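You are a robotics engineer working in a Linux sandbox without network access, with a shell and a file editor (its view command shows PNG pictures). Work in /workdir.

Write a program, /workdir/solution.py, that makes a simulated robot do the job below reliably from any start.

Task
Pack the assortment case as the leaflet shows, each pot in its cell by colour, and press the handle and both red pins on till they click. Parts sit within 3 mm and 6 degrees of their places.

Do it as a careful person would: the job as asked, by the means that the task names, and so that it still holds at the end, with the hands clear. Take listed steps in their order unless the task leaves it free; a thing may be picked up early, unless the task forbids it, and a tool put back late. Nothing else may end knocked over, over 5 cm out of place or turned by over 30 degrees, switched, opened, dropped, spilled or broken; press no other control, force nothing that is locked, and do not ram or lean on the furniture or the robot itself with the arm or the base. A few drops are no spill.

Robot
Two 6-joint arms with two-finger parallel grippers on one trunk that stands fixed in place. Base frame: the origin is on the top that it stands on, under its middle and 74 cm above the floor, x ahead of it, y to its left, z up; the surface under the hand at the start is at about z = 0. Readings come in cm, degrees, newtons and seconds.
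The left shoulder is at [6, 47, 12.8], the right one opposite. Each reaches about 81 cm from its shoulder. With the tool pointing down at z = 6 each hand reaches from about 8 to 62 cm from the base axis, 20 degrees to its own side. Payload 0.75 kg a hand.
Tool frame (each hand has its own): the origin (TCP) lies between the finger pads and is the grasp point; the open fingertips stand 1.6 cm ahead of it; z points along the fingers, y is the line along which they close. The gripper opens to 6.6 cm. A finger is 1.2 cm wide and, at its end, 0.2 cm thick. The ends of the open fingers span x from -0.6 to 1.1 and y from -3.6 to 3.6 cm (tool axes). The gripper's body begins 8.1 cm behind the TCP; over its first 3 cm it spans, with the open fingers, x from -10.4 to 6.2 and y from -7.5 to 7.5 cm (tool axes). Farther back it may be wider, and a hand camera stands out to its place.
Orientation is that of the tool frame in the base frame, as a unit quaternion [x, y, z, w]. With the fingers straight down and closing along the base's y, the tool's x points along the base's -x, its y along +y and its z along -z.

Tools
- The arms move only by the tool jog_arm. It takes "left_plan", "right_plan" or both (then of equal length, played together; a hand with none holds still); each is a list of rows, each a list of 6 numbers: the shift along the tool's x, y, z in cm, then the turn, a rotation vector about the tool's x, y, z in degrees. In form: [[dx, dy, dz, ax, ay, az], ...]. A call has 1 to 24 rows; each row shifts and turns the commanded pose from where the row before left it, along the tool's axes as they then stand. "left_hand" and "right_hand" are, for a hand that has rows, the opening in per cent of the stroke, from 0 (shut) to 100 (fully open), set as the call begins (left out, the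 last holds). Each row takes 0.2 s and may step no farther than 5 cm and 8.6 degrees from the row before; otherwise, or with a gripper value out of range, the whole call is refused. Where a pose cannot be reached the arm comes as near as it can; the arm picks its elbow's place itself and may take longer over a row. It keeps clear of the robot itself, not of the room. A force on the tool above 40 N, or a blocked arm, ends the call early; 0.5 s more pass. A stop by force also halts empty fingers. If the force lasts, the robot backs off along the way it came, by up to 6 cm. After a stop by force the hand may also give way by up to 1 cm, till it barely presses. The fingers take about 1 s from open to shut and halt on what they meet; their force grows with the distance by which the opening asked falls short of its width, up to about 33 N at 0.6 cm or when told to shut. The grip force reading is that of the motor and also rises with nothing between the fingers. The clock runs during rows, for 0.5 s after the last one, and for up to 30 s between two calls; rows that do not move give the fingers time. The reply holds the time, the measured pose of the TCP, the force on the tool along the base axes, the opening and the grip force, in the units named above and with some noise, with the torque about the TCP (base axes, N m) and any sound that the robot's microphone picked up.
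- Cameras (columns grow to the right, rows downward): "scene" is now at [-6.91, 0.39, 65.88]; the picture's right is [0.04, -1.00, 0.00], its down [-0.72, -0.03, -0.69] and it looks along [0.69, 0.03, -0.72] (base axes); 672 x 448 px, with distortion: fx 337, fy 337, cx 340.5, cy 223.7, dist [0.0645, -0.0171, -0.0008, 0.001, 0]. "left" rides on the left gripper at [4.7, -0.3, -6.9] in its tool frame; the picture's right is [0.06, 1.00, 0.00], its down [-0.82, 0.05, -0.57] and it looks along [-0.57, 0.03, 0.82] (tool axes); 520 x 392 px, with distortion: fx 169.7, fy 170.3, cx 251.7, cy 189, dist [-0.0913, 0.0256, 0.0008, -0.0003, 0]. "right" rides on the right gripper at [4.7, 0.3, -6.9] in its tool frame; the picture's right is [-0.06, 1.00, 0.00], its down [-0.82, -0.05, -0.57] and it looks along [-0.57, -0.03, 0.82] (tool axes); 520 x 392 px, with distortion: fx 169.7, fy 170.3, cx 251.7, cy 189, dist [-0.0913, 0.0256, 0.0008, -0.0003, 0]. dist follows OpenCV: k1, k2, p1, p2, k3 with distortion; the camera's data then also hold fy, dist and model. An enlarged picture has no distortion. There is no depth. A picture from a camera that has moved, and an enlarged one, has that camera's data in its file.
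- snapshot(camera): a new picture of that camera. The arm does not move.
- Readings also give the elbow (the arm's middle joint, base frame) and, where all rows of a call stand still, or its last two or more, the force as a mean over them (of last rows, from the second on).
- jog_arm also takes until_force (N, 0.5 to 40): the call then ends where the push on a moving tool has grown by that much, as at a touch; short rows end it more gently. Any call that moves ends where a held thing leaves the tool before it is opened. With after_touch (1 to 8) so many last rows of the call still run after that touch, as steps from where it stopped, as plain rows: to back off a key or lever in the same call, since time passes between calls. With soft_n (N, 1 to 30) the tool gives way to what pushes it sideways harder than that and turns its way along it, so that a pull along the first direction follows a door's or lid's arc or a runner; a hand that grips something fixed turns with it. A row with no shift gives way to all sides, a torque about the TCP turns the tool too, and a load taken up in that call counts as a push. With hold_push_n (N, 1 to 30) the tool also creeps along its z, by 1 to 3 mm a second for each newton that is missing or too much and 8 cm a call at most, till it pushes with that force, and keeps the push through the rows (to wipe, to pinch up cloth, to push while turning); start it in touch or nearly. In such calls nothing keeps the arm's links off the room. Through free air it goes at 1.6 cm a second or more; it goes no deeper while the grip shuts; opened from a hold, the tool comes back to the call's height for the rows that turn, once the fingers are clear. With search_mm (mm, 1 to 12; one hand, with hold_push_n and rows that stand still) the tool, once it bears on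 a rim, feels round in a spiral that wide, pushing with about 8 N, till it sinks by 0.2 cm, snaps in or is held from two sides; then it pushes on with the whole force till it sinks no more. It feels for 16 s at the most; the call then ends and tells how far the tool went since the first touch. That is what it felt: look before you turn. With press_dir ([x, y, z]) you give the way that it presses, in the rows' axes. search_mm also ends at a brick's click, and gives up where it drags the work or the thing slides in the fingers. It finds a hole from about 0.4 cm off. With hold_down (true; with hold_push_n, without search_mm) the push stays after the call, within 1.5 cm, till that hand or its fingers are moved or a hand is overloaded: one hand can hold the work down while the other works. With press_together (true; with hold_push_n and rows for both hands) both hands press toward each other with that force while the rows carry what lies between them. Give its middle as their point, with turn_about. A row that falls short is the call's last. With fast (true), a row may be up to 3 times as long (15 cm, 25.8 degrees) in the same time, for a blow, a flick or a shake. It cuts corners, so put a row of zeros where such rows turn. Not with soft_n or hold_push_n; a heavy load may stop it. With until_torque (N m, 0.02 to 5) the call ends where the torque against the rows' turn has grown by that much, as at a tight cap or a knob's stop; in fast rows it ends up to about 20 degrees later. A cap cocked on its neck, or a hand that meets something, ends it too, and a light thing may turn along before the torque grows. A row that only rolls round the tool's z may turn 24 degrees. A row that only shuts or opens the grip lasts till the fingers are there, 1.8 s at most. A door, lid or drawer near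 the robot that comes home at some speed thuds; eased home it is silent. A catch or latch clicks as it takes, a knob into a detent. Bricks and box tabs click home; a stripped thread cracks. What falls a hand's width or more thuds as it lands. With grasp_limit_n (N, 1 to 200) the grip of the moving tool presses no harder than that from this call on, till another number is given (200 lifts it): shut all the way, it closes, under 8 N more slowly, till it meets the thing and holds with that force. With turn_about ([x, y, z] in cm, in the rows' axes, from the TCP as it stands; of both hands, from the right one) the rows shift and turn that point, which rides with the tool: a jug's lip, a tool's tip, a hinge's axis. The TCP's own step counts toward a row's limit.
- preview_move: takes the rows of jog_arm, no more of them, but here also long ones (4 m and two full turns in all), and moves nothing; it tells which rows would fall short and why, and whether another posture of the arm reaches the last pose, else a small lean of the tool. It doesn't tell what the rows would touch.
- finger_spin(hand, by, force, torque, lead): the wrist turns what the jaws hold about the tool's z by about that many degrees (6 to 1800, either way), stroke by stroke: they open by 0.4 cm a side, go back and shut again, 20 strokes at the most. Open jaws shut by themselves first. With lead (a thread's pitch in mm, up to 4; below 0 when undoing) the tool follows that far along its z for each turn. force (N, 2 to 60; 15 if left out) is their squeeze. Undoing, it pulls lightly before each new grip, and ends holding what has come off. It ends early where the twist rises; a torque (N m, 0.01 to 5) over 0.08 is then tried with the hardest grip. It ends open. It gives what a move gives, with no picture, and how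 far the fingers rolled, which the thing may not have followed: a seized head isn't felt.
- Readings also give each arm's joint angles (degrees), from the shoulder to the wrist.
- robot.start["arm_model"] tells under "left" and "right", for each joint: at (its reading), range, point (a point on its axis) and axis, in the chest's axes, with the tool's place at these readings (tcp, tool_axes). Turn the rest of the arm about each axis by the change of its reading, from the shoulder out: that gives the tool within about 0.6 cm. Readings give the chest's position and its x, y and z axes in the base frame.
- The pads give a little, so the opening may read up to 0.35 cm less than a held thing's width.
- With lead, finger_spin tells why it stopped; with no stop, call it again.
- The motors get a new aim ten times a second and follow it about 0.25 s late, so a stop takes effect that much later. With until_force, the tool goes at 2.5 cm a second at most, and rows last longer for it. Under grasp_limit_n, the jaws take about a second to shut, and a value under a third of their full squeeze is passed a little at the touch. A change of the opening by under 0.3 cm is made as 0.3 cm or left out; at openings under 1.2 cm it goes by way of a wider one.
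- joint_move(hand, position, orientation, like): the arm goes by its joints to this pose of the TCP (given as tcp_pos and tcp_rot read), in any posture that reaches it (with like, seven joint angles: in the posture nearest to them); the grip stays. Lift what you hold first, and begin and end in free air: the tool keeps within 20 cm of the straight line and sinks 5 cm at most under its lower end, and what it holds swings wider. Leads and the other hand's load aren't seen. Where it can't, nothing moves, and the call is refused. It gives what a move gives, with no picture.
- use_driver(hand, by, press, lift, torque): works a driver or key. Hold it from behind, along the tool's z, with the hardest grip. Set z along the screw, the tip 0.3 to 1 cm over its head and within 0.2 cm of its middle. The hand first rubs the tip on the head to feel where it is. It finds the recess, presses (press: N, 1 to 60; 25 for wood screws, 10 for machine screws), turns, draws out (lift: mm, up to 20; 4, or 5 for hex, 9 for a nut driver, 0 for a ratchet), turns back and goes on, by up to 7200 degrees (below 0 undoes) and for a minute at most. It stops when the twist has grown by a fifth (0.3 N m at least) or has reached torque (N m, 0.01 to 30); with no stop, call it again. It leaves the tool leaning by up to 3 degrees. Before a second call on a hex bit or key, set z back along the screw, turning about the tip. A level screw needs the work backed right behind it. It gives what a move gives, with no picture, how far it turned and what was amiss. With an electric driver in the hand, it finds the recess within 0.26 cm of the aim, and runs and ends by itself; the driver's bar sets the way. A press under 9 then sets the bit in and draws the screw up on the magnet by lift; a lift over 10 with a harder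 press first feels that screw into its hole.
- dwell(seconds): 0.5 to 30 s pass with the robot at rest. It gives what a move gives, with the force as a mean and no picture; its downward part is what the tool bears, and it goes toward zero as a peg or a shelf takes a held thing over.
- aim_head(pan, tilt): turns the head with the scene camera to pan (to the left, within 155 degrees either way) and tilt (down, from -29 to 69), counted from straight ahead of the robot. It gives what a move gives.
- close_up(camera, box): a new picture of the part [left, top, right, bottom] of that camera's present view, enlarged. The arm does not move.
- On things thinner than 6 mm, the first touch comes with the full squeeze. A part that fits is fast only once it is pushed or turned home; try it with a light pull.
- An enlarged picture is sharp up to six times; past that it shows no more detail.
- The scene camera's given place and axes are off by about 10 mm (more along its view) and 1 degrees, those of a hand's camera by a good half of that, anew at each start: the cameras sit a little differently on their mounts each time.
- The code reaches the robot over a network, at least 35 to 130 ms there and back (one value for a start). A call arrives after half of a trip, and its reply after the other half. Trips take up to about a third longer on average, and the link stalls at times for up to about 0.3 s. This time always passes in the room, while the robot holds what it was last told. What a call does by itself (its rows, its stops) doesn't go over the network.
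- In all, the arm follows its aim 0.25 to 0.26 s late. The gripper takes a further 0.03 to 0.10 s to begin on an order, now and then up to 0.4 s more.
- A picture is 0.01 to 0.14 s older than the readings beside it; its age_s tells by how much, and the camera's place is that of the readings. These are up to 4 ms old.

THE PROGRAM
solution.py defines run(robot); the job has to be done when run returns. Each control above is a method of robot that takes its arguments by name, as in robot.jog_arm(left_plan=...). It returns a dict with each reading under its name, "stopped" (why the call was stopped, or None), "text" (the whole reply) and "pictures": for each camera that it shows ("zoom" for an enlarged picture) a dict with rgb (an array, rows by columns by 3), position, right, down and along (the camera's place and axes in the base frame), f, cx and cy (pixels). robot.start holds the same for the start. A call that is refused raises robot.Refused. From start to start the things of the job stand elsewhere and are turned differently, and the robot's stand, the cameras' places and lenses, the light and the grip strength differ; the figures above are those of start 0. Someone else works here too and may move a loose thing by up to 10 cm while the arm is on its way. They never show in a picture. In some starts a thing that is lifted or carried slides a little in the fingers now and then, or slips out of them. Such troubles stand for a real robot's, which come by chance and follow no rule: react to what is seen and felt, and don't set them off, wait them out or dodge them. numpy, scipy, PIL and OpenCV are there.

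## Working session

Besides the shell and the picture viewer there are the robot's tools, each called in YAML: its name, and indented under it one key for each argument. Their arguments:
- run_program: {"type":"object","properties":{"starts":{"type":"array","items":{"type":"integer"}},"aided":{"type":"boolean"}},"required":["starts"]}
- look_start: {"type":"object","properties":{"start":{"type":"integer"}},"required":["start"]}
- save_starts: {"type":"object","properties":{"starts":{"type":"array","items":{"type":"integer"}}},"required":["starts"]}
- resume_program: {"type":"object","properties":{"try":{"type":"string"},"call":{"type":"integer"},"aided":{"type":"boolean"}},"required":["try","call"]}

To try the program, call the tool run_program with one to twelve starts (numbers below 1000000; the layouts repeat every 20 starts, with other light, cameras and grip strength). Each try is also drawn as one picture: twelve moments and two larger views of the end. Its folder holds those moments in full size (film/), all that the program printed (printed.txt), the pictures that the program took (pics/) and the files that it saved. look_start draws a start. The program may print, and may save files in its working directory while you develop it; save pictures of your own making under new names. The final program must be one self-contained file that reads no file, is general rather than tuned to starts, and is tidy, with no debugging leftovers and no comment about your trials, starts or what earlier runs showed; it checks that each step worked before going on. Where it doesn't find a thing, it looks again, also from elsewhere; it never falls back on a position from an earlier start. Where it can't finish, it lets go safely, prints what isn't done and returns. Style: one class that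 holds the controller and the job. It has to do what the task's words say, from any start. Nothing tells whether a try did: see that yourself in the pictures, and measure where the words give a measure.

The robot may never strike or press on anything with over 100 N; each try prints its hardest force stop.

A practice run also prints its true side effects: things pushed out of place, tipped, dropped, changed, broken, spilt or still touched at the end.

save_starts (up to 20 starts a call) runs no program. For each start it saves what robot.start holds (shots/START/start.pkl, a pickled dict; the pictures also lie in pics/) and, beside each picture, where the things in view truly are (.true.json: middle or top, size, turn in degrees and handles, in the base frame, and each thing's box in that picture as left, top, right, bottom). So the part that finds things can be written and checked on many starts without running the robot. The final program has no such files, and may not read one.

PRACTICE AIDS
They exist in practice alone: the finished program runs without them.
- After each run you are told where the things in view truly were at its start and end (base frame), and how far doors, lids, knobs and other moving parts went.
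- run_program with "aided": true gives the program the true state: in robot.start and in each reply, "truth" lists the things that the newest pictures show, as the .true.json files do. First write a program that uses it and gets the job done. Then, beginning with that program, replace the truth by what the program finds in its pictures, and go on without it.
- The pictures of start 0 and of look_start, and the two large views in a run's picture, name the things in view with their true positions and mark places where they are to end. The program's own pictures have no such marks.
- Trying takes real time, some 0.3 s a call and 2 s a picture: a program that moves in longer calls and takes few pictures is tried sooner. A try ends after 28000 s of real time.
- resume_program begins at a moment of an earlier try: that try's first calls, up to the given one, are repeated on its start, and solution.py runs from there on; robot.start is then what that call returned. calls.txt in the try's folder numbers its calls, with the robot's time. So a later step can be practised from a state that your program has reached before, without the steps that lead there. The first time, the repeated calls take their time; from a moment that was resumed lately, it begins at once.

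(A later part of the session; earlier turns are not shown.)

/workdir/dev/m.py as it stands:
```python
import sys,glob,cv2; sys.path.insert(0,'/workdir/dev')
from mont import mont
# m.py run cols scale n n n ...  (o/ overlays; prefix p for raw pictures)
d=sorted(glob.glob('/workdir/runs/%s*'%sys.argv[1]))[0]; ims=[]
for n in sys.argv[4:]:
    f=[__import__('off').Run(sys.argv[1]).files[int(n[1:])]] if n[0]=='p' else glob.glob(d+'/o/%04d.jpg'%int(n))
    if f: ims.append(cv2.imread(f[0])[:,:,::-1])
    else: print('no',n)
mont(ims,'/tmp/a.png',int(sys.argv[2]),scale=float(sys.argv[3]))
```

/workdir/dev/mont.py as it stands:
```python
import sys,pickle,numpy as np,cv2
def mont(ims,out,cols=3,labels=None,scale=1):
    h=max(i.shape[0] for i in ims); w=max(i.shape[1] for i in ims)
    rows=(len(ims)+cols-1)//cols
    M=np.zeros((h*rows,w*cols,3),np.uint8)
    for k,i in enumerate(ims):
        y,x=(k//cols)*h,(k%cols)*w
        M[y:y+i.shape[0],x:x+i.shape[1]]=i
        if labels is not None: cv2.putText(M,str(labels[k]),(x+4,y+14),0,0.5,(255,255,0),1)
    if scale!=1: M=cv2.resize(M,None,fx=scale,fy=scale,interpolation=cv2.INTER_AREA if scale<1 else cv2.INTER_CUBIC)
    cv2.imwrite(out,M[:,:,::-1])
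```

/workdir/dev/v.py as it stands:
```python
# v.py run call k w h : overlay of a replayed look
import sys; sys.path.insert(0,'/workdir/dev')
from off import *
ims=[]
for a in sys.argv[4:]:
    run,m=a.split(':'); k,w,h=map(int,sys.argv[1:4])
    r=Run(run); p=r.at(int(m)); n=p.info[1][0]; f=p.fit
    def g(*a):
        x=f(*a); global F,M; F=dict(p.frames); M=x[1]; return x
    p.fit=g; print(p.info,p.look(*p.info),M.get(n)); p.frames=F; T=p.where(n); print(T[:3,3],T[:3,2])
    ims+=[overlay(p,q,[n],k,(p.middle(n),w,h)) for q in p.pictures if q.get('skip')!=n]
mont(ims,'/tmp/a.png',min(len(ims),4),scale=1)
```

run_program:
  starts: [1,3,4,5,8,10,12,15]
  aided: true

```text
start 1: the program ran to its end; ended at 962 s after 653 calls; force stops 0; side effects: none; picture: runs/014_start1/film.png
truly, at the start (base frame, cm): long divider middle [47.0, 28.5, 2.3], turned -90.0 degrees; short divider middle [37.0, 31.5, 2.3], turned 0.0 degrees; short divider middle [37.0, 27.5, 2.3], turned 0.0 degrees; short divider middle [37.0, 23.5, 2.3], turned 0.0 degrees; blue-lidded pot middle [39.0, -21.5, 3.6], turned -90.0 degrees; yellow-lidded pot middle [32.6, -15.3, 3.6], turned -90.0 degrees; green-lidded pot middle [45.4, -21.5, 3.6], turned -90.0 degrees; red-lidded pot middle [32.6, -27.7, 3.6], turned -90.0 degrees; red-lidded pot middle [54.0, -31.7, 1.6], turned 79.0 degrees; blue-lidded pot middle [39.0, -27.7, 3.6], turned -90.0 degrees; yellow-lidded pot middle [32.6, -21.5, 3.6], turned -90.0 degrees; green-lidded pot middle [39.0, -15.3, 3.6], turned -90.0 degrees; clear case lid middle [44.0, 3.0, 3.2], turned -90.0 degrees; black case handle middle [26.6, 35.5, 1.7], turned 142.0 degrees; red locking pin middle [26.5, -18.7, 4.4], turned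 -90.0 degrees; red locking pin middle [26.5, -24.3, 4.4], turned -90.0 degrees
truly, at the end (base frame, cm): long divider middle [31.3, 2.9, 2.5], turned -90.0 degrees; short divider middle [31.2, 7.8, 2.5], turned 0.0 degrees; short divider middle [31.3, 2.9, 2.5], turned 0.0 degrees; short divider middle [31.3, -2.0, 2.5], turned 0.0 degrees; blue-lidded pot middle [33.8, 10.4, 3.8], turned 179.0 degrees; yellow-lidded pot middle [33.7, 5.2, 3.8], turned -74.0 degrees; green-lidded pot middle [28.8, -4.4, 3.8], turned -76.0 degrees; red-lidded pot middle [33.7, -4.5, 3.8], turned -62.0 degrees; red-lidded pot middle [28.7, 10.3, 3.8], turned 160.0 degrees; blue-lidded pot middle [28.9, 5.3, 3.8], turned -76.0 degrees; yellow-lidded pot middle [28.7, 0.5, 3.8], turned -83.0 degrees; green-lidded pot middle [33.8, 0.5, 3.8], turned -82.0 degrees; clear case lid middle [31.3, 2.9, 5.6], turned -90.0 degrees; black case handle middle [31.3, 2.9, 8.8], turned 91.0 degrees; red locking pin middle [31.2, 14.3, 5.3], turned -122.0 degrees; red locking pin middle [31.3, -8.4, 5.3], turned -45.0 degrees
The case is packed, closed and pinned.

start 3: the program ran to its end; ended at 1005 s after 671 calls; force stops 0; side effects: none; picture: runs/014_start3/film.png
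truly, at the start (base frame, cm): long divider middle [47.0, 28.5, 2.3], turned -90.0 degrees; short divider middle [37.0, 31.5, 2.3], turned 0.0 degrees; short divider middle [37.0, 27.5, 2.3], turned 0.0 degrees; short divider middle [37.0, 23.5, 2.3], turned 0.0 degrees; blue-lidded pot middle [39.0, -21.5, 3.6], turned -90.0 degrees; yellow-lidded pot middle [32.6, -15.3, 3.6], turned -90.0 degrees; green-lidded pot middle [45.4, -21.5, 3.6], turned -90.0 degrees; red-lidded pot middle [29.1, -32.8, 3.4], turned 160.0 degrees; red-lidded pot middle [44.9, -32.4, 3.4], turned 98.0 degrees; blue-lidded pot middle [38.4, -32.9, 3.4], turned 92.0 degrees; yellow-lidded pot middle [32.6, -21.5, 3.6], turned -90.0 degrees; green-lidded pot middle [39.0, -15.3, 3.6], turned -90.0 degrees; clear case lid middle [44.0, 3.0, 3.2], turned -90.0 degrees; black case handle middle [22.3, 21.7, 1.4], turned 127.0 degrees; red locking pin middle [26.5, -18.7, 4.4], turned -90.0 degrees; red locking pin middle [26.5, -24.3, 4.4], turned -90.0 degrees
truly, at the end (base frame, cm): long divider middle [31.1, 2.9, 2.5], turned -90.0 degrees; short divider middle [31.2, 7.8, 2.5], turned 0.0 degrees; short divider middle [31.1, 2.9, 2.5], turned 0.0 degrees; short divider middle [31.2, -2.0, 2.5], turned 0.0 degrees; blue-lidded pot middle [33.6, 10.3, 3.8], turned -45.0 degrees; yellow-lidded pot middle [33.6, 5.3, 3.8], turned -75.0 degrees; green-lidded pot middle [28.6, -4.5, 3.8], turned -77.0 degrees; red-lidded pot middle [33.6, -4.5, 3.8], turned -172.0 degrees; red-lidded pot middle [28.6, 10.2, 3.8], turned 157.0 degrees; blue-lidded pot middle [28.7, 5.2, 3.8], turned 106.0 degrees; yellow-lidded pot middle [28.7, 0.4, 3.8], turned -180.0 degrees; green-lidded pot middle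 [33.7, 0.4, 3.8], turned -75.0 degrees; clear case lid middle [31.1, 2.9, 5.6], turned -90.0 degrees; black case handle middle [31.1, 2.9, 8.8], turned 91.0 degrees; red locking pin middle [31.1, 14.3, 5.3], turned -132.0 degrees; red locking pin middle [31.1, -8.5, 5.3], turned -46.0 degrees
476 the handle 1 is not where it should be
The case is packed, closed and pinned.

start 4: the program ran to its end; ended at 859 s after 634 calls; force stops 0; side effects: none; picture: runs/014_start4/film.png
truly, at the start (base frame, cm): long divider middle [42.0, 23.5, 2.3], turned -90.0 degrees; short divider middle [32.0, 26.5, 2.3], turned 0.0 degrees; short divider middle [32.0, 22.5, 2.3], turned 0.0 degrees; short divider middle [32.0, 18.5, 2.3], turned 0.0 degrees; blue-lidded pot middle [34.0, -26.5, 3.6], turned -90.0 degrees; yellow-lidded pot middle [27.6, -20.3, 3.6], turned -90.0 degrees; green-lidded pot middle [40.4, -26.5, 3.6], turned -90.0 degrees; red-lidded pot middle [27.6, -32.7, 3.6], turned -90.0 degrees; red-lidded pot middle [40.3, -36.9, 3.4], turned -138.0 degrees; blue-lidded pot middle [34.0, -32.7, 3.6], turned -90.0 degrees; yellow-lidded pot middle [27.6, -26.5, 3.6], turned -90.0 degrees; green-lidded pot middle [34.0, -20.3, 3.6], turned -90.0 degrees; clear case lid middle [39.0, -2.0, 3.2], turned -90.0 degrees; black case handle middle [21.5, 30.2, 1.7], turned -166.0 degrees; red locking pin middle [21.5, -23.7, 4.4], turned -90.0 degrees; red locking pin middle [21.5, -29.3, 4.4], turned -90.0 degrees
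truly, at the end (base frame, cm): long divider middle [26.1, -1.9, 2.5], turned -90.0 degrees; short divider middle [26.2, 3.0, 2.5], turned 0.0 degrees; short divider middle [26.1, -1.9, 2.5], turned 0.0 degrees; short divider middle [26.1, -6.8, 2.5], turned 0.0 degrees; blue-lidded pot middle [28.5, 5.4, 3.8], turned -62.0 degrees; yellow-lidded pot middle [28.5, 0.5, 3.8], turned -75.0 degrees; green-lidded pot middle [23.6, -9.3, 3.8], turned -76.0 degrees; red-lidded pot middle [28.6, -9.3, 3.8], turned -63.0 degrees; red-lidded pot middle [23.6, 5.4, 3.8], turned -107.0 degrees; blue-lidded pot middle [23.6, 0.5, 3.8], turned -76.0 degrees; yellow-lidded pot middle [23.7, -4.4, 3.8], turned 0.0 degrees; green-lidded pot middle [28.7, -4.3, 3.8], turned -75.0 degrees; clear case lid middle [26.1, -1.9, 5.6], turned -90.0 degrees; black case handle middle [26.1, -1.9, 8.8], turned 90.0 degrees; red locking pin middle [26.2, 9.5, 5.3], turned -78.0 degrees; red locking pin middle [26.1, -13.3, 5.3], turned -75.0 degrees
114 the short divider 1 does not enter its slots
The case is packed, closed and pinned.

start 5: the program ran to its end; ended at 887 s after 648 calls; force stops 0; side effects: none; picture: runs/014_start5/film.png
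truly, at the start (base frame, cm): long divider middle [47.0, 28.5, 2.3], turned -90.0 degrees; short divider middle [37.0, 31.5, 2.3], turned 0.0 degrees; short divider middle [37.0, 27.5, 2.3], turned 0.0 degrees; short divider middle [37.0, 23.5, 2.3], turned 0.0 degrees; blue-lidded pot middle [39.0, -21.5, 3.6], turned -90.0 degrees; yellow-lidded pot middle [32.6, -15.3, 3.6], turned -90.0 degrees; green-lidded pot middle [49.3, -24.4, 3.4], turned -22.0 degrees; red-lidded pot middle [32.6, -27.7, 3.6], turned -90.0 degrees; red-lidded pot middle [45.8, -31.8, 3.4], turned -90.0 degrees; blue-lidded pot middle [39.0, -27.7, 3.6], turned -90.0 degrees; yellow-lidded pot middle [32.6, -21.5, 3.6], turned -90.0 degrees; green-lidded pot middle [39.0, -15.3, 3.6], turned -90.0 degrees; clear case lid middle [44.0, 3.0, 3.2], turned -90.0 degrees; black case handle middle [23.5, 22.7, 1.5], turned -90.0 degrees; red locking pin middle [26.5, -18.7, 4.4], turned -90.0 degrees; red locking pin middle [26.5, -24.3, 4.4], turned -90.0 degrees
truly, at the end (base frame, cm): long divider middle [31.1, 2.9, 2.5], turned -90.0 degrees; short divider middle [31.1, 7.8, 2.5], turned 0.0 degrees; short divider middle [31.1, 2.9, 2.5], turned 0.0 degrees; short divider middle [31.1, -2.0, 2.5], turned 0.0 degrees; blue-lidded pot middle [33.7, 10.3, 3.8], turned -75.0 degrees; yellow-lidded pot middle [33.6, 5.3, 3.8], turned -75.0 degrees; green-lidded pot middle [28.8, -4.4, 3.8], turned 23.0 degrees; red-lidded pot middle [33.7, -4.5, 3.8], turned -75.0 degrees; red-lidded pot middle [28.6, 10.3, 3.8], turned -46.0 degrees; blue-lidded pot middle [28.6, 5.4, 3.8], turned -76.0 degrees; yellow-lidded pot middle [28.7, 0.5, 3.8], turned -90.0 degrees; green-lidded pot middle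 [33.6, 0.4, 3.8], turned -75.0 degrees; clear case lid middle [31.1, 2.9, 5.6], turned -90.0 degrees; black case handle middle [31.1, 2.9, 8.8], turned 90.0 degrees; red locking pin middle [31.1, 14.3, 5.3], turned -133.0 degrees; red locking pin middle [31.2, -8.4, 5.3], turned -46.0 degrees
The case is packed, closed and pinned.

start 8: the program ran to its end; ended at 1064 s after 744 calls; force stops 0; side effects: none; picture: runs/014_start8/film.png
truly, at the start (base frame, cm): long divider middle [47.0, 33.5, 2.3], turned -90.0 degrees; short divider middle [37.0, 36.5, 2.3], turned 0.0 degrees; short divider middle [37.0, 32.5, 2.3], turned 0.0 degrees; short divider middle [37.0, 28.5, 2.3], turned 0.0 degrees; blue-lidded pot middle [39.0, -16.5, 3.6], turned -90.0 degrees; yellow-lidded pot middle [32.6, -10.3, 3.6], turned -90.0 degrees; green-lidded pot middle [45.4, -16.5, 3.6], turned -90.0 degrees; red-lidded pot middle [32.6, -22.7, 3.6], turned -90.0 degrees; red-lidded pot middle [41.0, -31.5, 1.6], turned -178.0 degrees; blue-lidded pot middle [39.0, -22.7, 3.6], turned -90.0 degrees; yellow-lidded pot middle [32.6, -16.5, 3.6], turned -90.0 degrees; green-lidded pot middle [39.0, -10.3, 3.6], turned -90.0 degrees; clear case lid middle [45.4, 7.0, 3.2], turned 88.0 degrees; black case handle middle [27.2, 35.1, 1.7], turned 71.0 degrees; red locking pin middle [26.5, -13.7, 4.4], turned -90.0 degrees; red locking pin middle [26.5, -19.3, 4.4], turned -90.0 degrees
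truly, at the end (base frame, cm): long divider middle [31.2, 8.0, 2.5], turned -90.0 degrees; short divider middle [31.2, 12.8, 2.5], turned 0.0 degrees; short divider middle [31.2, 7.9, 2.5], turned 0.0 degrees; short divider middle [31.2, 3.1, 2.5], turned 0.0 degrees; blue-lidded pot middle [33.6, 15.3, 3.8], turned 91.0 degrees; yellow-lidded pot middle [33.5, 10.4, 3.8], turned -92.0 degrees; green-lidded pot middle [28.7, 0.7, 3.8], turned -15.0 degrees; red-lidded pot middle [33.6, 0.5, 3.8], turned -60.0 degrees; red-lidded pot middle [28.6, 15.3, 3.8], turned 133.0 degrees; blue-lidded pot middle [28.6, 10.3, 3.8], turned -59.0 degrees; yellow-lidded pot middle [28.6, 5.5, 3.8], turned -90.0 degrees; green-lidded pot middle [33.7, 5.5, 3.8], turned -75.0 degrees; clear case lid middle [31.2, 8.0, 5.6], turned 90.0 degrees; black case handle middle [31.2, 8.0, 8.8], turned 90.0 degrees; red locking pin middle [31.2, 19.4, 5.3], turned -106.0 degrees; red locking pin middle [31.1, -3.4, 5.3], turned -60.0 degrees
93 the long divider 1 sits askew
The case is packed, closed and pinned.

start 10: the program ran to its end; ended at 979 s after 686 calls; force stops 0; side effects: none; picture: runs/014_start10/film.png
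truly, at the start (base frame, cm): long divider middle [47.0, 28.5, 2.3], turned -90.0 degrees; short divider middle [37.0, 31.5, 2.3], turned 0.0 degrees; short divider middle [37.0, 27.5, 2.3], turned 0.0 degrees; short divider middle [37.0, 23.5, 2.3], turned 0.0 degrees; blue-lidded pot middle [39.0, -21.5, 3.6], turned -90.0 degrees; yellow-lidded pot middle [32.6, -15.3, 3.6], turned -90.0 degrees; green-lidded pot middle [45.4, -21.5, 3.6], turned -90.0 degrees; red-lidded pot middle [28.8, -30.0, 3.4], turned -43.0 degrees; red-lidded pot middle [43.7, -36.4, 1.6], turned -158.0 degrees; blue-lidded pot middle [38.5, -31.9, 3.4], turned 30.0 degrees; yellow-lidded pot middle [32.6, -21.5, 3.6], turned -90.0 degrees; green-lidded pot middle [39.0, -15.3, 3.6], turned -90.0 degrees; clear case lid middle [44.0, 3.0, 3.2], turned -90.0 degrees; black case handle middle [23.5, 21.9, 1.6], turned -88.0 degrees; red locking pin middle [26.5, -18.7, 4.4], turned -90.0 degrees; red locking pin middle [26.5, -24.3, 4.4], turned -90.0 degrees
truly, at the end (base frame, cm): long divider middle [31.1, 3.0, 2.5], turned -90.0 degrees; short divider middle [31.1, 7.9, 2.5], turned 0.0 degrees; short divider middle [31.1, 3.1, 2.5], turned 0.0 degrees; short divider middle [31.1, -1.8, 2.5], turned 0.0 degrees; blue-lidded pot middle [33.5, 10.3, 3.8], turned 90.0 degrees; yellow-lidded pot middle [33.5, 5.5, 3.8], turned -74.0 degrees; green-lidded pot middle [28.7, -4.4, 3.8], turned -76.0 degrees; red-lidded pot middle [33.7, -4.3, 3.8], turned -15.0 degrees; red-lidded pot middle [28.7, 10.5, 3.8], turned 14.0 degrees; blue-lidded pot middle [28.5, 5.4, 3.8], turned 59.0 degrees; yellow-lidded pot middle [28.6, 0.5, 3.8], turned 180.0 degrees; green-lidded pot middle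 [33.6, 0.5, 3.8], turned -74.0 degrees; clear case lid middle [31.2, 3.1, 5.6], turned -90.0 degrees; black case handle middle [31.2, 3.1, 8.8], turned -90.0 degrees; red locking pin middle [31.1, 14.4, 5.3], turned -28.0 degrees; red locking pin middle [31.1, -8.3, 5.3], turned -45.0 degrees
The case is packed, closed and pinned.

start 12: the program ran to its end; ended at 953 s after 691 calls; force stops 0; side effects: none; picture: runs/014_start12/film.png
truly, at the start (base frame, cm): long divider middle [47.0, 38.5, 2.3], turned -90.0 degrees; short divider middle [37.0, 41.5, 2.3], turned 0.0 degrees; short divider middle [37.0, 37.5, 2.3], turned 0.0 degrees; short divider middle [37.0, 33.5, 2.3], turned 0.0 degrees; blue-lidded pot middle [39.0, -11.5, 3.6], turned -90.0 degrees; yellow-lidded pot middle [32.6, -5.3, 3.6], turned -90.0 degrees; green-lidded pot middle [45.4, -11.5, 3.6], turned -90.0 degrees; red-lidded pot middle [32.6, -17.7, 3.6], turned -90.0 degrees; red-lidded pot middle [49.0, -20.8, 3.4], turned -102.0 degrees; blue-lidded pot middle [40.9, -21.9, 3.4], turned -148.0 degrees; yellow-lidded pot middle [32.6, -11.5, 3.6], turned -90.0 degrees; green-lidded pot middle [39.0, -5.3, 3.6], turned -90.0 degrees; clear case lid middle [44.0, 13.0, 3.2], turned -90.0 degrees; black case handle middle [23.7, 35.6, 1.7], turned -161.0 degrees; red locking pin middle [26.5, -8.7, 4.4], turned -90.0 degrees; red locking pin middle [26.5, -14.3, 4.4], turned -90.0 degrees
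truly, at the end (base frame, cm): long divider middle [31.1, 13.0, 2.5], turned -90.0 degrees; short divider middle [31.1, 17.8, 2.5], turned 0.0 degrees; short divider middle [31.1, 13.0, 2.5], turned 0.0 degrees; short divider middle [31.1, 8.0, 2.5], turned 0.0 degrees; blue-lidded pot middle [33.5, 20.3, 3.8], turned -148.0 degrees; yellow-lidded pot middle [33.5, 15.3, 3.8], turned -91.0 degrees; green-lidded pot middle [28.7, 5.5, 3.8], turned -89.0 degrees; red-lidded pot middle [33.6, 5.5, 3.8], turned -75.0 degrees; red-lidded pot middle [28.7, 20.3, 3.8], turned -12.0 degrees; blue-lidded pot middle [28.7, 15.2, 3.8], turned -72.0 degrees; yellow-lidded pot middle [28.6, 10.4, 3.8], turned -103.0 degrees; green-lidded pot middle [33.6, 10.5, 3.8], turned -92.0 degrees; clear case lid middle [31.2, 12.9, 5.6], turned -90.0 degrees; black case handle middle [31.2, 12.9, 8.8], turned 90.0 degrees; red locking pin middle [31.1, 24.4, 5.3], turned -104.0 degrees; red locking pin middle [31.1, 1.6, 5.3], turned -44.0 degrees
The case is packed, closed and pinned.

start 15: the program ran to its end; ended at 1918 s after 1186 calls; force stops 0; side effects: none; picture: runs/014_start15/film.png
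truly, at the start (base frame, cm): long divider middle [47.0, 28.5, 2.3], turned -90.0 degrees; short divider middle [37.0, 31.5, 2.3], turned 0.0 degrees; short divider middle [37.0, 27.5, 2.3], turned 0.0 degrees; short divider middle [37.0, 23.5, 2.3], turned 0.0 degrees; blue-lidded pot middle [39.0, -21.5, 3.6], turned -90.0 degrees; yellow-lidded pot middle [32.6, -15.3, 3.6], turned -90.0 degrees; green-lidded pot middle [45.4, -21.5, 3.6], turned -90.0 degrees; red-lidded pot middle [30.9, -37.5, 2.0], turned -14.0 degrees; red-lidded pot middle [45.4, -27.7, 3.6], turned -90.0 degrees; blue-lidded pot middle [42.6, -37.0, 1.6], turned -179.0 degrees; yellow-lidded pot middle [32.6, -21.5, 3.6], turned -90.0 degrees; green-lidded pot middle [39.0, -15.3, 3.6], turned -90.0 degrees; clear case lid middle [44.0, 3.0, 3.2], turned -90.0 degrees; black case handle middle [23.3, 21.4, 1.6], turned -86.0 degrees; red locking pin middle [26.5, -18.7, 4.4], turned -90.0 degrees; red locking pin middle [26.5, -24.3, 4.4], turned -90.0 degrees
truly, at the end (base frame, cm): long divider middle [31.2, 3.0, 2.5], turned -90.0 degrees; short divider middle [31.2, 7.9, 2.5], turned 0.0 degrees; short divider middle [31.2, 3.0, 2.5], turned 0.0 degrees; short divider middle [31.2, -2.0, 2.5], turned 0.0 degrees; blue-lidded pot middle [33.6, 10.4, 3.8], turned -174.0 degrees; yellow-lidded pot middle [33.6, 5.4, 3.8], turned -90.0 degrees; green-lidded pot middle [28.8, -4.2, 3.8], turned -76.0 degrees; red-lidded pot middle [19.2, -0.6, 2.5], turned -164.0 degrees; red-lidded pot middle [33.6, -4.3, 3.8], turned -62.0 degrees; blue-lidded pot middle [28.7, 5.5, 3.8], turned 129.0 degrees; yellow-lidded pot middle [28.7, 0.6, 3.8], turned -90.0 degrees; green-lidded pot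 middle [33.6, 0.5, 3.8], turned -75.0 degrees; clear case lid middle [44.0, 3.0, 3.2], turned -90.0 degrees; black case handle middle [23.5, 21.2, 1.6], turned -88.0 degrees; red locking pin middle [26.5, -18.7, 4.4], turned -90.0 degrees; red locking pin middle [26.5, -24.3, 4.4], turned -90.0 degrees
525 the handle 1 has slipped out
570 no grasp serves for the handle 1
636 no grasp serves for the handle 1
704 no grasp serves for the handle 1
774 no grasp serves for the handle 1
843 no grasp serves for the handle 1
914 no grasp serves for the handle 1
979 no grasp serves for the handle 1
1046 no grasp serves for the handle 1
1117 no grasp serves for the handle 1
1186 no grasp serves for the handle 1
```

```bash
cd /workdir; awk '/===== the handle/{f=1} f' runs/014_start15/log.txt | grep -v "pot . \[\|misfit\|recon " | cut -c1-170 | sed -n 1,48p; python3 dev/m.py 014_start15 3 0.75 $(grep -A40 "===== the handle" runs/014_start15/log.txt | grep " look " | sed -n '2,4p' | awk '{print $1}' | tr '\n' ' ')
```

```text
===== the handle call 502 t 740.0
502 ===== review
504 travel right [-11.  -53.5  20. ] err [ 0.06 -0.06  0.1 ] q [-15. -29. 118.  -0.  92. -13.]
505 grip left 6.6 -> 6.55 0.1
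507 travel left [-2.28  6.77 17.99] err [0.05 0.03 0.07] q [-52.  20.  78. -13.  73.  14.]
510 look left at [-2.21  6.78 18.  ] corr 0.06 0.16 marks [1032. 1383.  944.] cpu 1.2
      case [365. 471. 356.]  no truth
511 travel left [-8.   23.51 10.48] err [ 0.11  0.08 -0.06] q [-36.   2. 116. -19.  69.  35.]
512 look left at [-7.88 23.59 10.38] corr 0.05 0.24 marks [468. 637. 342.] cpu 0.2
514 two views: handle est-true [ 0.05 -0.01 -0.07] true [-7.9 18.4  1.6] yaw -87.0/-86.7 tilt 118/118.3 cpu 7.1
ROUTE handle 1 10.81 left [ 0.3 -3.6  1.8] [-1.  0.  0.] meet cpu 0.3
   meet at [ -9.19 -10.12  13.79] giver z [-0.25 -0.71 -0.66] taker z [-0.24  0.7  -0.67] [0.  0.  2.9] [-0.   -0.5  -0.87]
515 grip left 5.2 -> 5.14 0.1
516 travel left [-10.52  14.36   6.91] err [ 0.04  0.1  -0.17] q [-78.  13. 114.  32.  57.  -8.]
519 look left at [-10.5   14.47   6.7 ] corr 0.04 0.10 marks [680. 837. 554.] cpu 0.4
      handle 1 [149. 167.  51.]  est-true [ 0.04 -0.04 -0.11] true [-7.9 18.4  1.6] yaw -87.0/-87.1 tilt 118/116.1
520 glide left err [-0.02 -0.03  0.14] 0.20 F [-0.1, -1.4, 2.2] w 5.14
522 look left at [-8.97 14.38  4.28] corr 0.03 0.14 marks [508. 623. 381.] cpu 0.3
      handle 1 [162. 177.  39.]  est-true [ 0.01 -0.04 -0.09] true [-7.9 18.4  1.6] yaw -87.0/-87.1 tilt 118/114.7
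523 glide left err [0.08 0.09 0.03] 0.21 F [0.0, -1.3, 1.5] w 5.14
523 settle 0 from [0.09 0.09 0.03] to [0.09 0.09 0.03] 0.21
524 grip left 0 -> 3.59 32.9
   525 jog_arm stopped stopped in row 7 (left hand): the held thing left the tool; the commanded pose is now the measured one ['stopped in row 7 (left hand): the held thi
525 !!!! TROUBLE the handle 1 has slipped out
528 glide left err [-0.07  0.2  -0.14] 0.29 F [1.3, 1.0, -4.2] w 0.0
532 travel left [-11.   46.5  20. ] err [-0.    0.02  0.04] q [ 12. -28. 118.  -3.  93.  16.]
===== the handle call 532 t 802.6
532 ===== review
533 grip left 6.6 -> 6.59 0.0
535 travel left [-2.28  6.77 17.99] err [-0.17 -0.1  -0.02] q [-53.  20.  79. -13.  72.  14.]
538 look left at [-2.43  6.66 17.92] corr 0.05 0.15 marks [1078. 1423.  972.] cpu 1.2
      case [365. 460. 362.]  no truth
540 travel left [-11.   46.5  20. ] err [ 0.04 -0.04  0.  ] q [ 12. -28. 118.  -3.  93.  17.]
545 gather: missing ['handle'] cpu 6.4
549 gather: missing [] cpu 3.8
     new handle 1 est-true [0.48 0.03 0.46] true [-7.7 18.2  1.6] yaw -87.0/-88.3 tilt 122/117.5
550 travel left [-7.41 23.28 11.07] err [-0.08  0.08 -0.04] q [-36.   2. 114. -19.  70.  34.]
551 look left at [-7.5  23.36 11.  ] corr 0.03 0.24 marks [530. 665. 373.] cpu 0.2
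553 two views: handle est-true [ 0.04  0.02 -0.03] true [-7.7 18.2  1.6] yaw -87.0/-87.4 tilt 122/125.2 cpu 8.8
NO ROUTE handle 1
554 grip left 4.9 -> 4.88 0.1
555 travel left [-2.39  7.21 11.51] err [-0.02  0.08 -0.07] q [-57.  23.  86.  -1.  63.  -9.]
557 look left at [-2.43  7.29 11.43] corr 0.03 0.24 marks [ 833. 1162.  600.] cpu 0.4
558 glide left err [ 0.01 -0.01  0.07] 0.26 F [0.6, -1.6, 2.9] w 4.88
560 look left at [-2.44  7.23  8.34] corr 0.04 0.32 marks [651. 931. 385.] cpu 0.3
561 glide left err [0.1  0.04 0.13] 0.20 F [-0.1, -0.9, 3.4] w 4.88
561 settle 0 from [0.1  0.04 0.13] to [0.1  0.04 0.13] 0.20
562 grip left 0 -> 3.11 33.0
```

View /tmp/a.png

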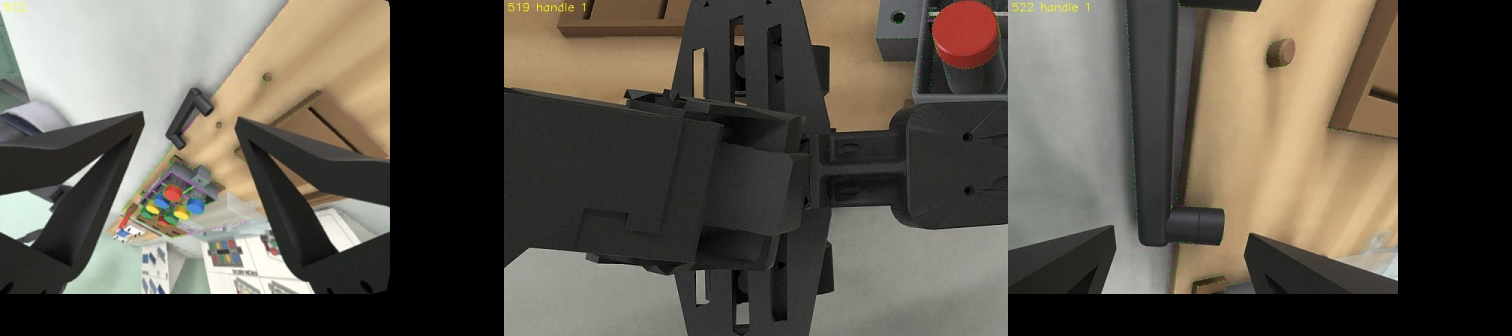

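```bash
cd /workdir && grep -B13 "TROUBLE" runs/014_start4/log.txt | cut -c1-150; echo; grep -B17 "TROUBLE" runs/014_start8/log.txt | cut -c1-150; echo; grep -B6 "TROUBLE" runs/014_start3/log.txt | cut -c1-150; grep -h "UNSEEN\|MOVED" runs/014_start{1,4,5,8,10,12}/log.txt | cut -c1-170
```

```text
ROUTE short divider 1 0.65 left [-0.01  3.11  1.82] [-0. -0. -1.] final cpu 0.0
101 travel left [-2.8  -4.9   9.24] err [-0.   -0.07 -0.05] q [-68.  62.  24.  -9.  96. -72.]
104 look left at [-2.85 -5.    9.19] corr 0.05 0.29 marks [1145. 1387.  964.] cpu 0.5
      short divider 1 [125. 145.  47.]  est-true [ 0.07 -0.01 -0.05] true [-0.2 -5.   7.5] yaw 0.0/179.7 tilt 5/5.1
      recon 48 47(0.02,0) 
105 glide left err [ 0.01  0.2  -0.64] 0.52 F [5.3, -14.7, 0.9] w 0.14
108 look left at [-2.74 -4.7   7.  ] corr 0.07 0.13 marks [ 815. 1081.  682.] cpu 0.5
      short divider 1 [129. 144.  54.]  est-true [ 0.07  0.02 -0.07] true [-0.1 -4.7  5.3] yaw 0.0/179.9 tilt 6/5.4
      recon 55 54(0.07,1) 
111 settle 3 from [-0.01  0.21 -0.72] to [-0.04  0.05 -0.21] 0.14
112 glide left err [ 0.06 -0.01  0.38] 0.30 F [-3.1, 3.1, -0.7] w 0.14
113 glide left err [-0.13 -0.16  0.37] 0.43 F [-3.8, 4.0, 1.2] w 0.14
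114 glide left err [-0.04 -0.25  0.97] 1.03 F [3.9, -9.3, 1.9] w 0.14
114 !!!! TROUBLE the short divider 1 does not enter its slots

      long divider 1 [229. 259. 131.]  est-true [-0.03 -0.02  0.02] true [-0.1  0.2  5.8] yaw -90.0/89.6 tilt 3/2.7
      recon 131 131(0.00,0) 
77 settle 4 from [-0.13  0.04 -0.19] to [ 0.07 -0.02 -0.19] 0.58
78 glide left err [ 0.01 -0.02 -0.03] 0.25 F [0.5, -0.2, 1.8] w 0.18
79 glide left err [ 0.07  0.14 -0.08] 0.45 F [-4.3, 9.1, 0.6] w 0.18
80 glide left err [0.07 0.06 0.04] 0.42 F [4.1, -6.4, 0.0] w 0.18
81 glide left err [ 0.03 -0.04  0.09] 0.19 F [3.5, -7.0, -1.3] w 0.18
82 glide left err [0.05 0.01 0.15] 0.28 F [1.0, -0.9, 2.9] w 0.18
83 bear 2 moved [ 0.03 -0.11 -0.03] F [-1.8, 2.0, 1.6] w 0.18 
85 lowered to [0.19 0.02 0.29]
86 grip left 1.08 -> 1.07 0.1
87 glide left err [-0.01  0.04 -0.04] 0.32 F [-0.9, -0.6, -3.4] w 1.07
88 grip left 6.6 -> 6.59 0.1
90 travel left [-4.21  0.16 10.02] err [-0.02  0.1  -0.02] q [-68.  35.  72.  15.  81. -41.]
93 look left at [-4.26  0.24  9.97] corr 0.04 0.16 marks [ 820. 1174.  730.] cpu 0.5
      long divider 1 [150. 177. 119.]  est-true [ 0.16 -0.01 -0.07] true [ 0.  -0.1  2.5] yaw -90.0/88.8 tilt 0/2.0
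   misfit long divider 1 [ 0.16 -0.07  1.9 ]
93 !!!! TROUBLE the long divider 1 sits askew

   meet at [-7.47 -1.13 16.51] giver z [ 0.03 -0.53 -0.85] taker z [-0.32  0.8  -0.51] [0.  0.  2.9] [ 0.    0.5  -0.87]
471 grip left 5.2 -> 5.17 0.1
473 travel left [-7.94 15.41  7.8 ] err [ 0.14  0.09 -0.01] q [-67.  13. 109.  19.  58. 159.]
476 look left at [-7.81 15.48  7.75] corr 0.06 0.27 marks [443. 510. 380.] cpu 0.3
      handle 1 [  1. 203. -71.] UNSEEN est-true [ 5.78 -1.7   0.67] true [-14.7  20.4   0.8] yaw 123.0/127.4 tilt 90/78.5
      recon -78 -62(0.43,12) 
476 !!!! TROUBLE the handle 1 is not where it should be
      case [ 64. 104. -66.] UNSEEN no truth
      case [ 69. 101. -61.] UNSEEN no truth
      case [ 85. 126. -46.] UNSEEN no truth
      case [ 80. 111. -49.] UNSEEN no truth
      case [ 83. 136. -47.] UNSEEN no truth
```

```bash
cd /workdir && python3 dev/v.py 1 672 448 014_start8:90
```

```text
('left', ['long divider 1'], True) {'long divider 1': True} [150.   177.   119.36]
[ 0.18 -0.14  1.23] [-0.02  0.03  1.  ]
```

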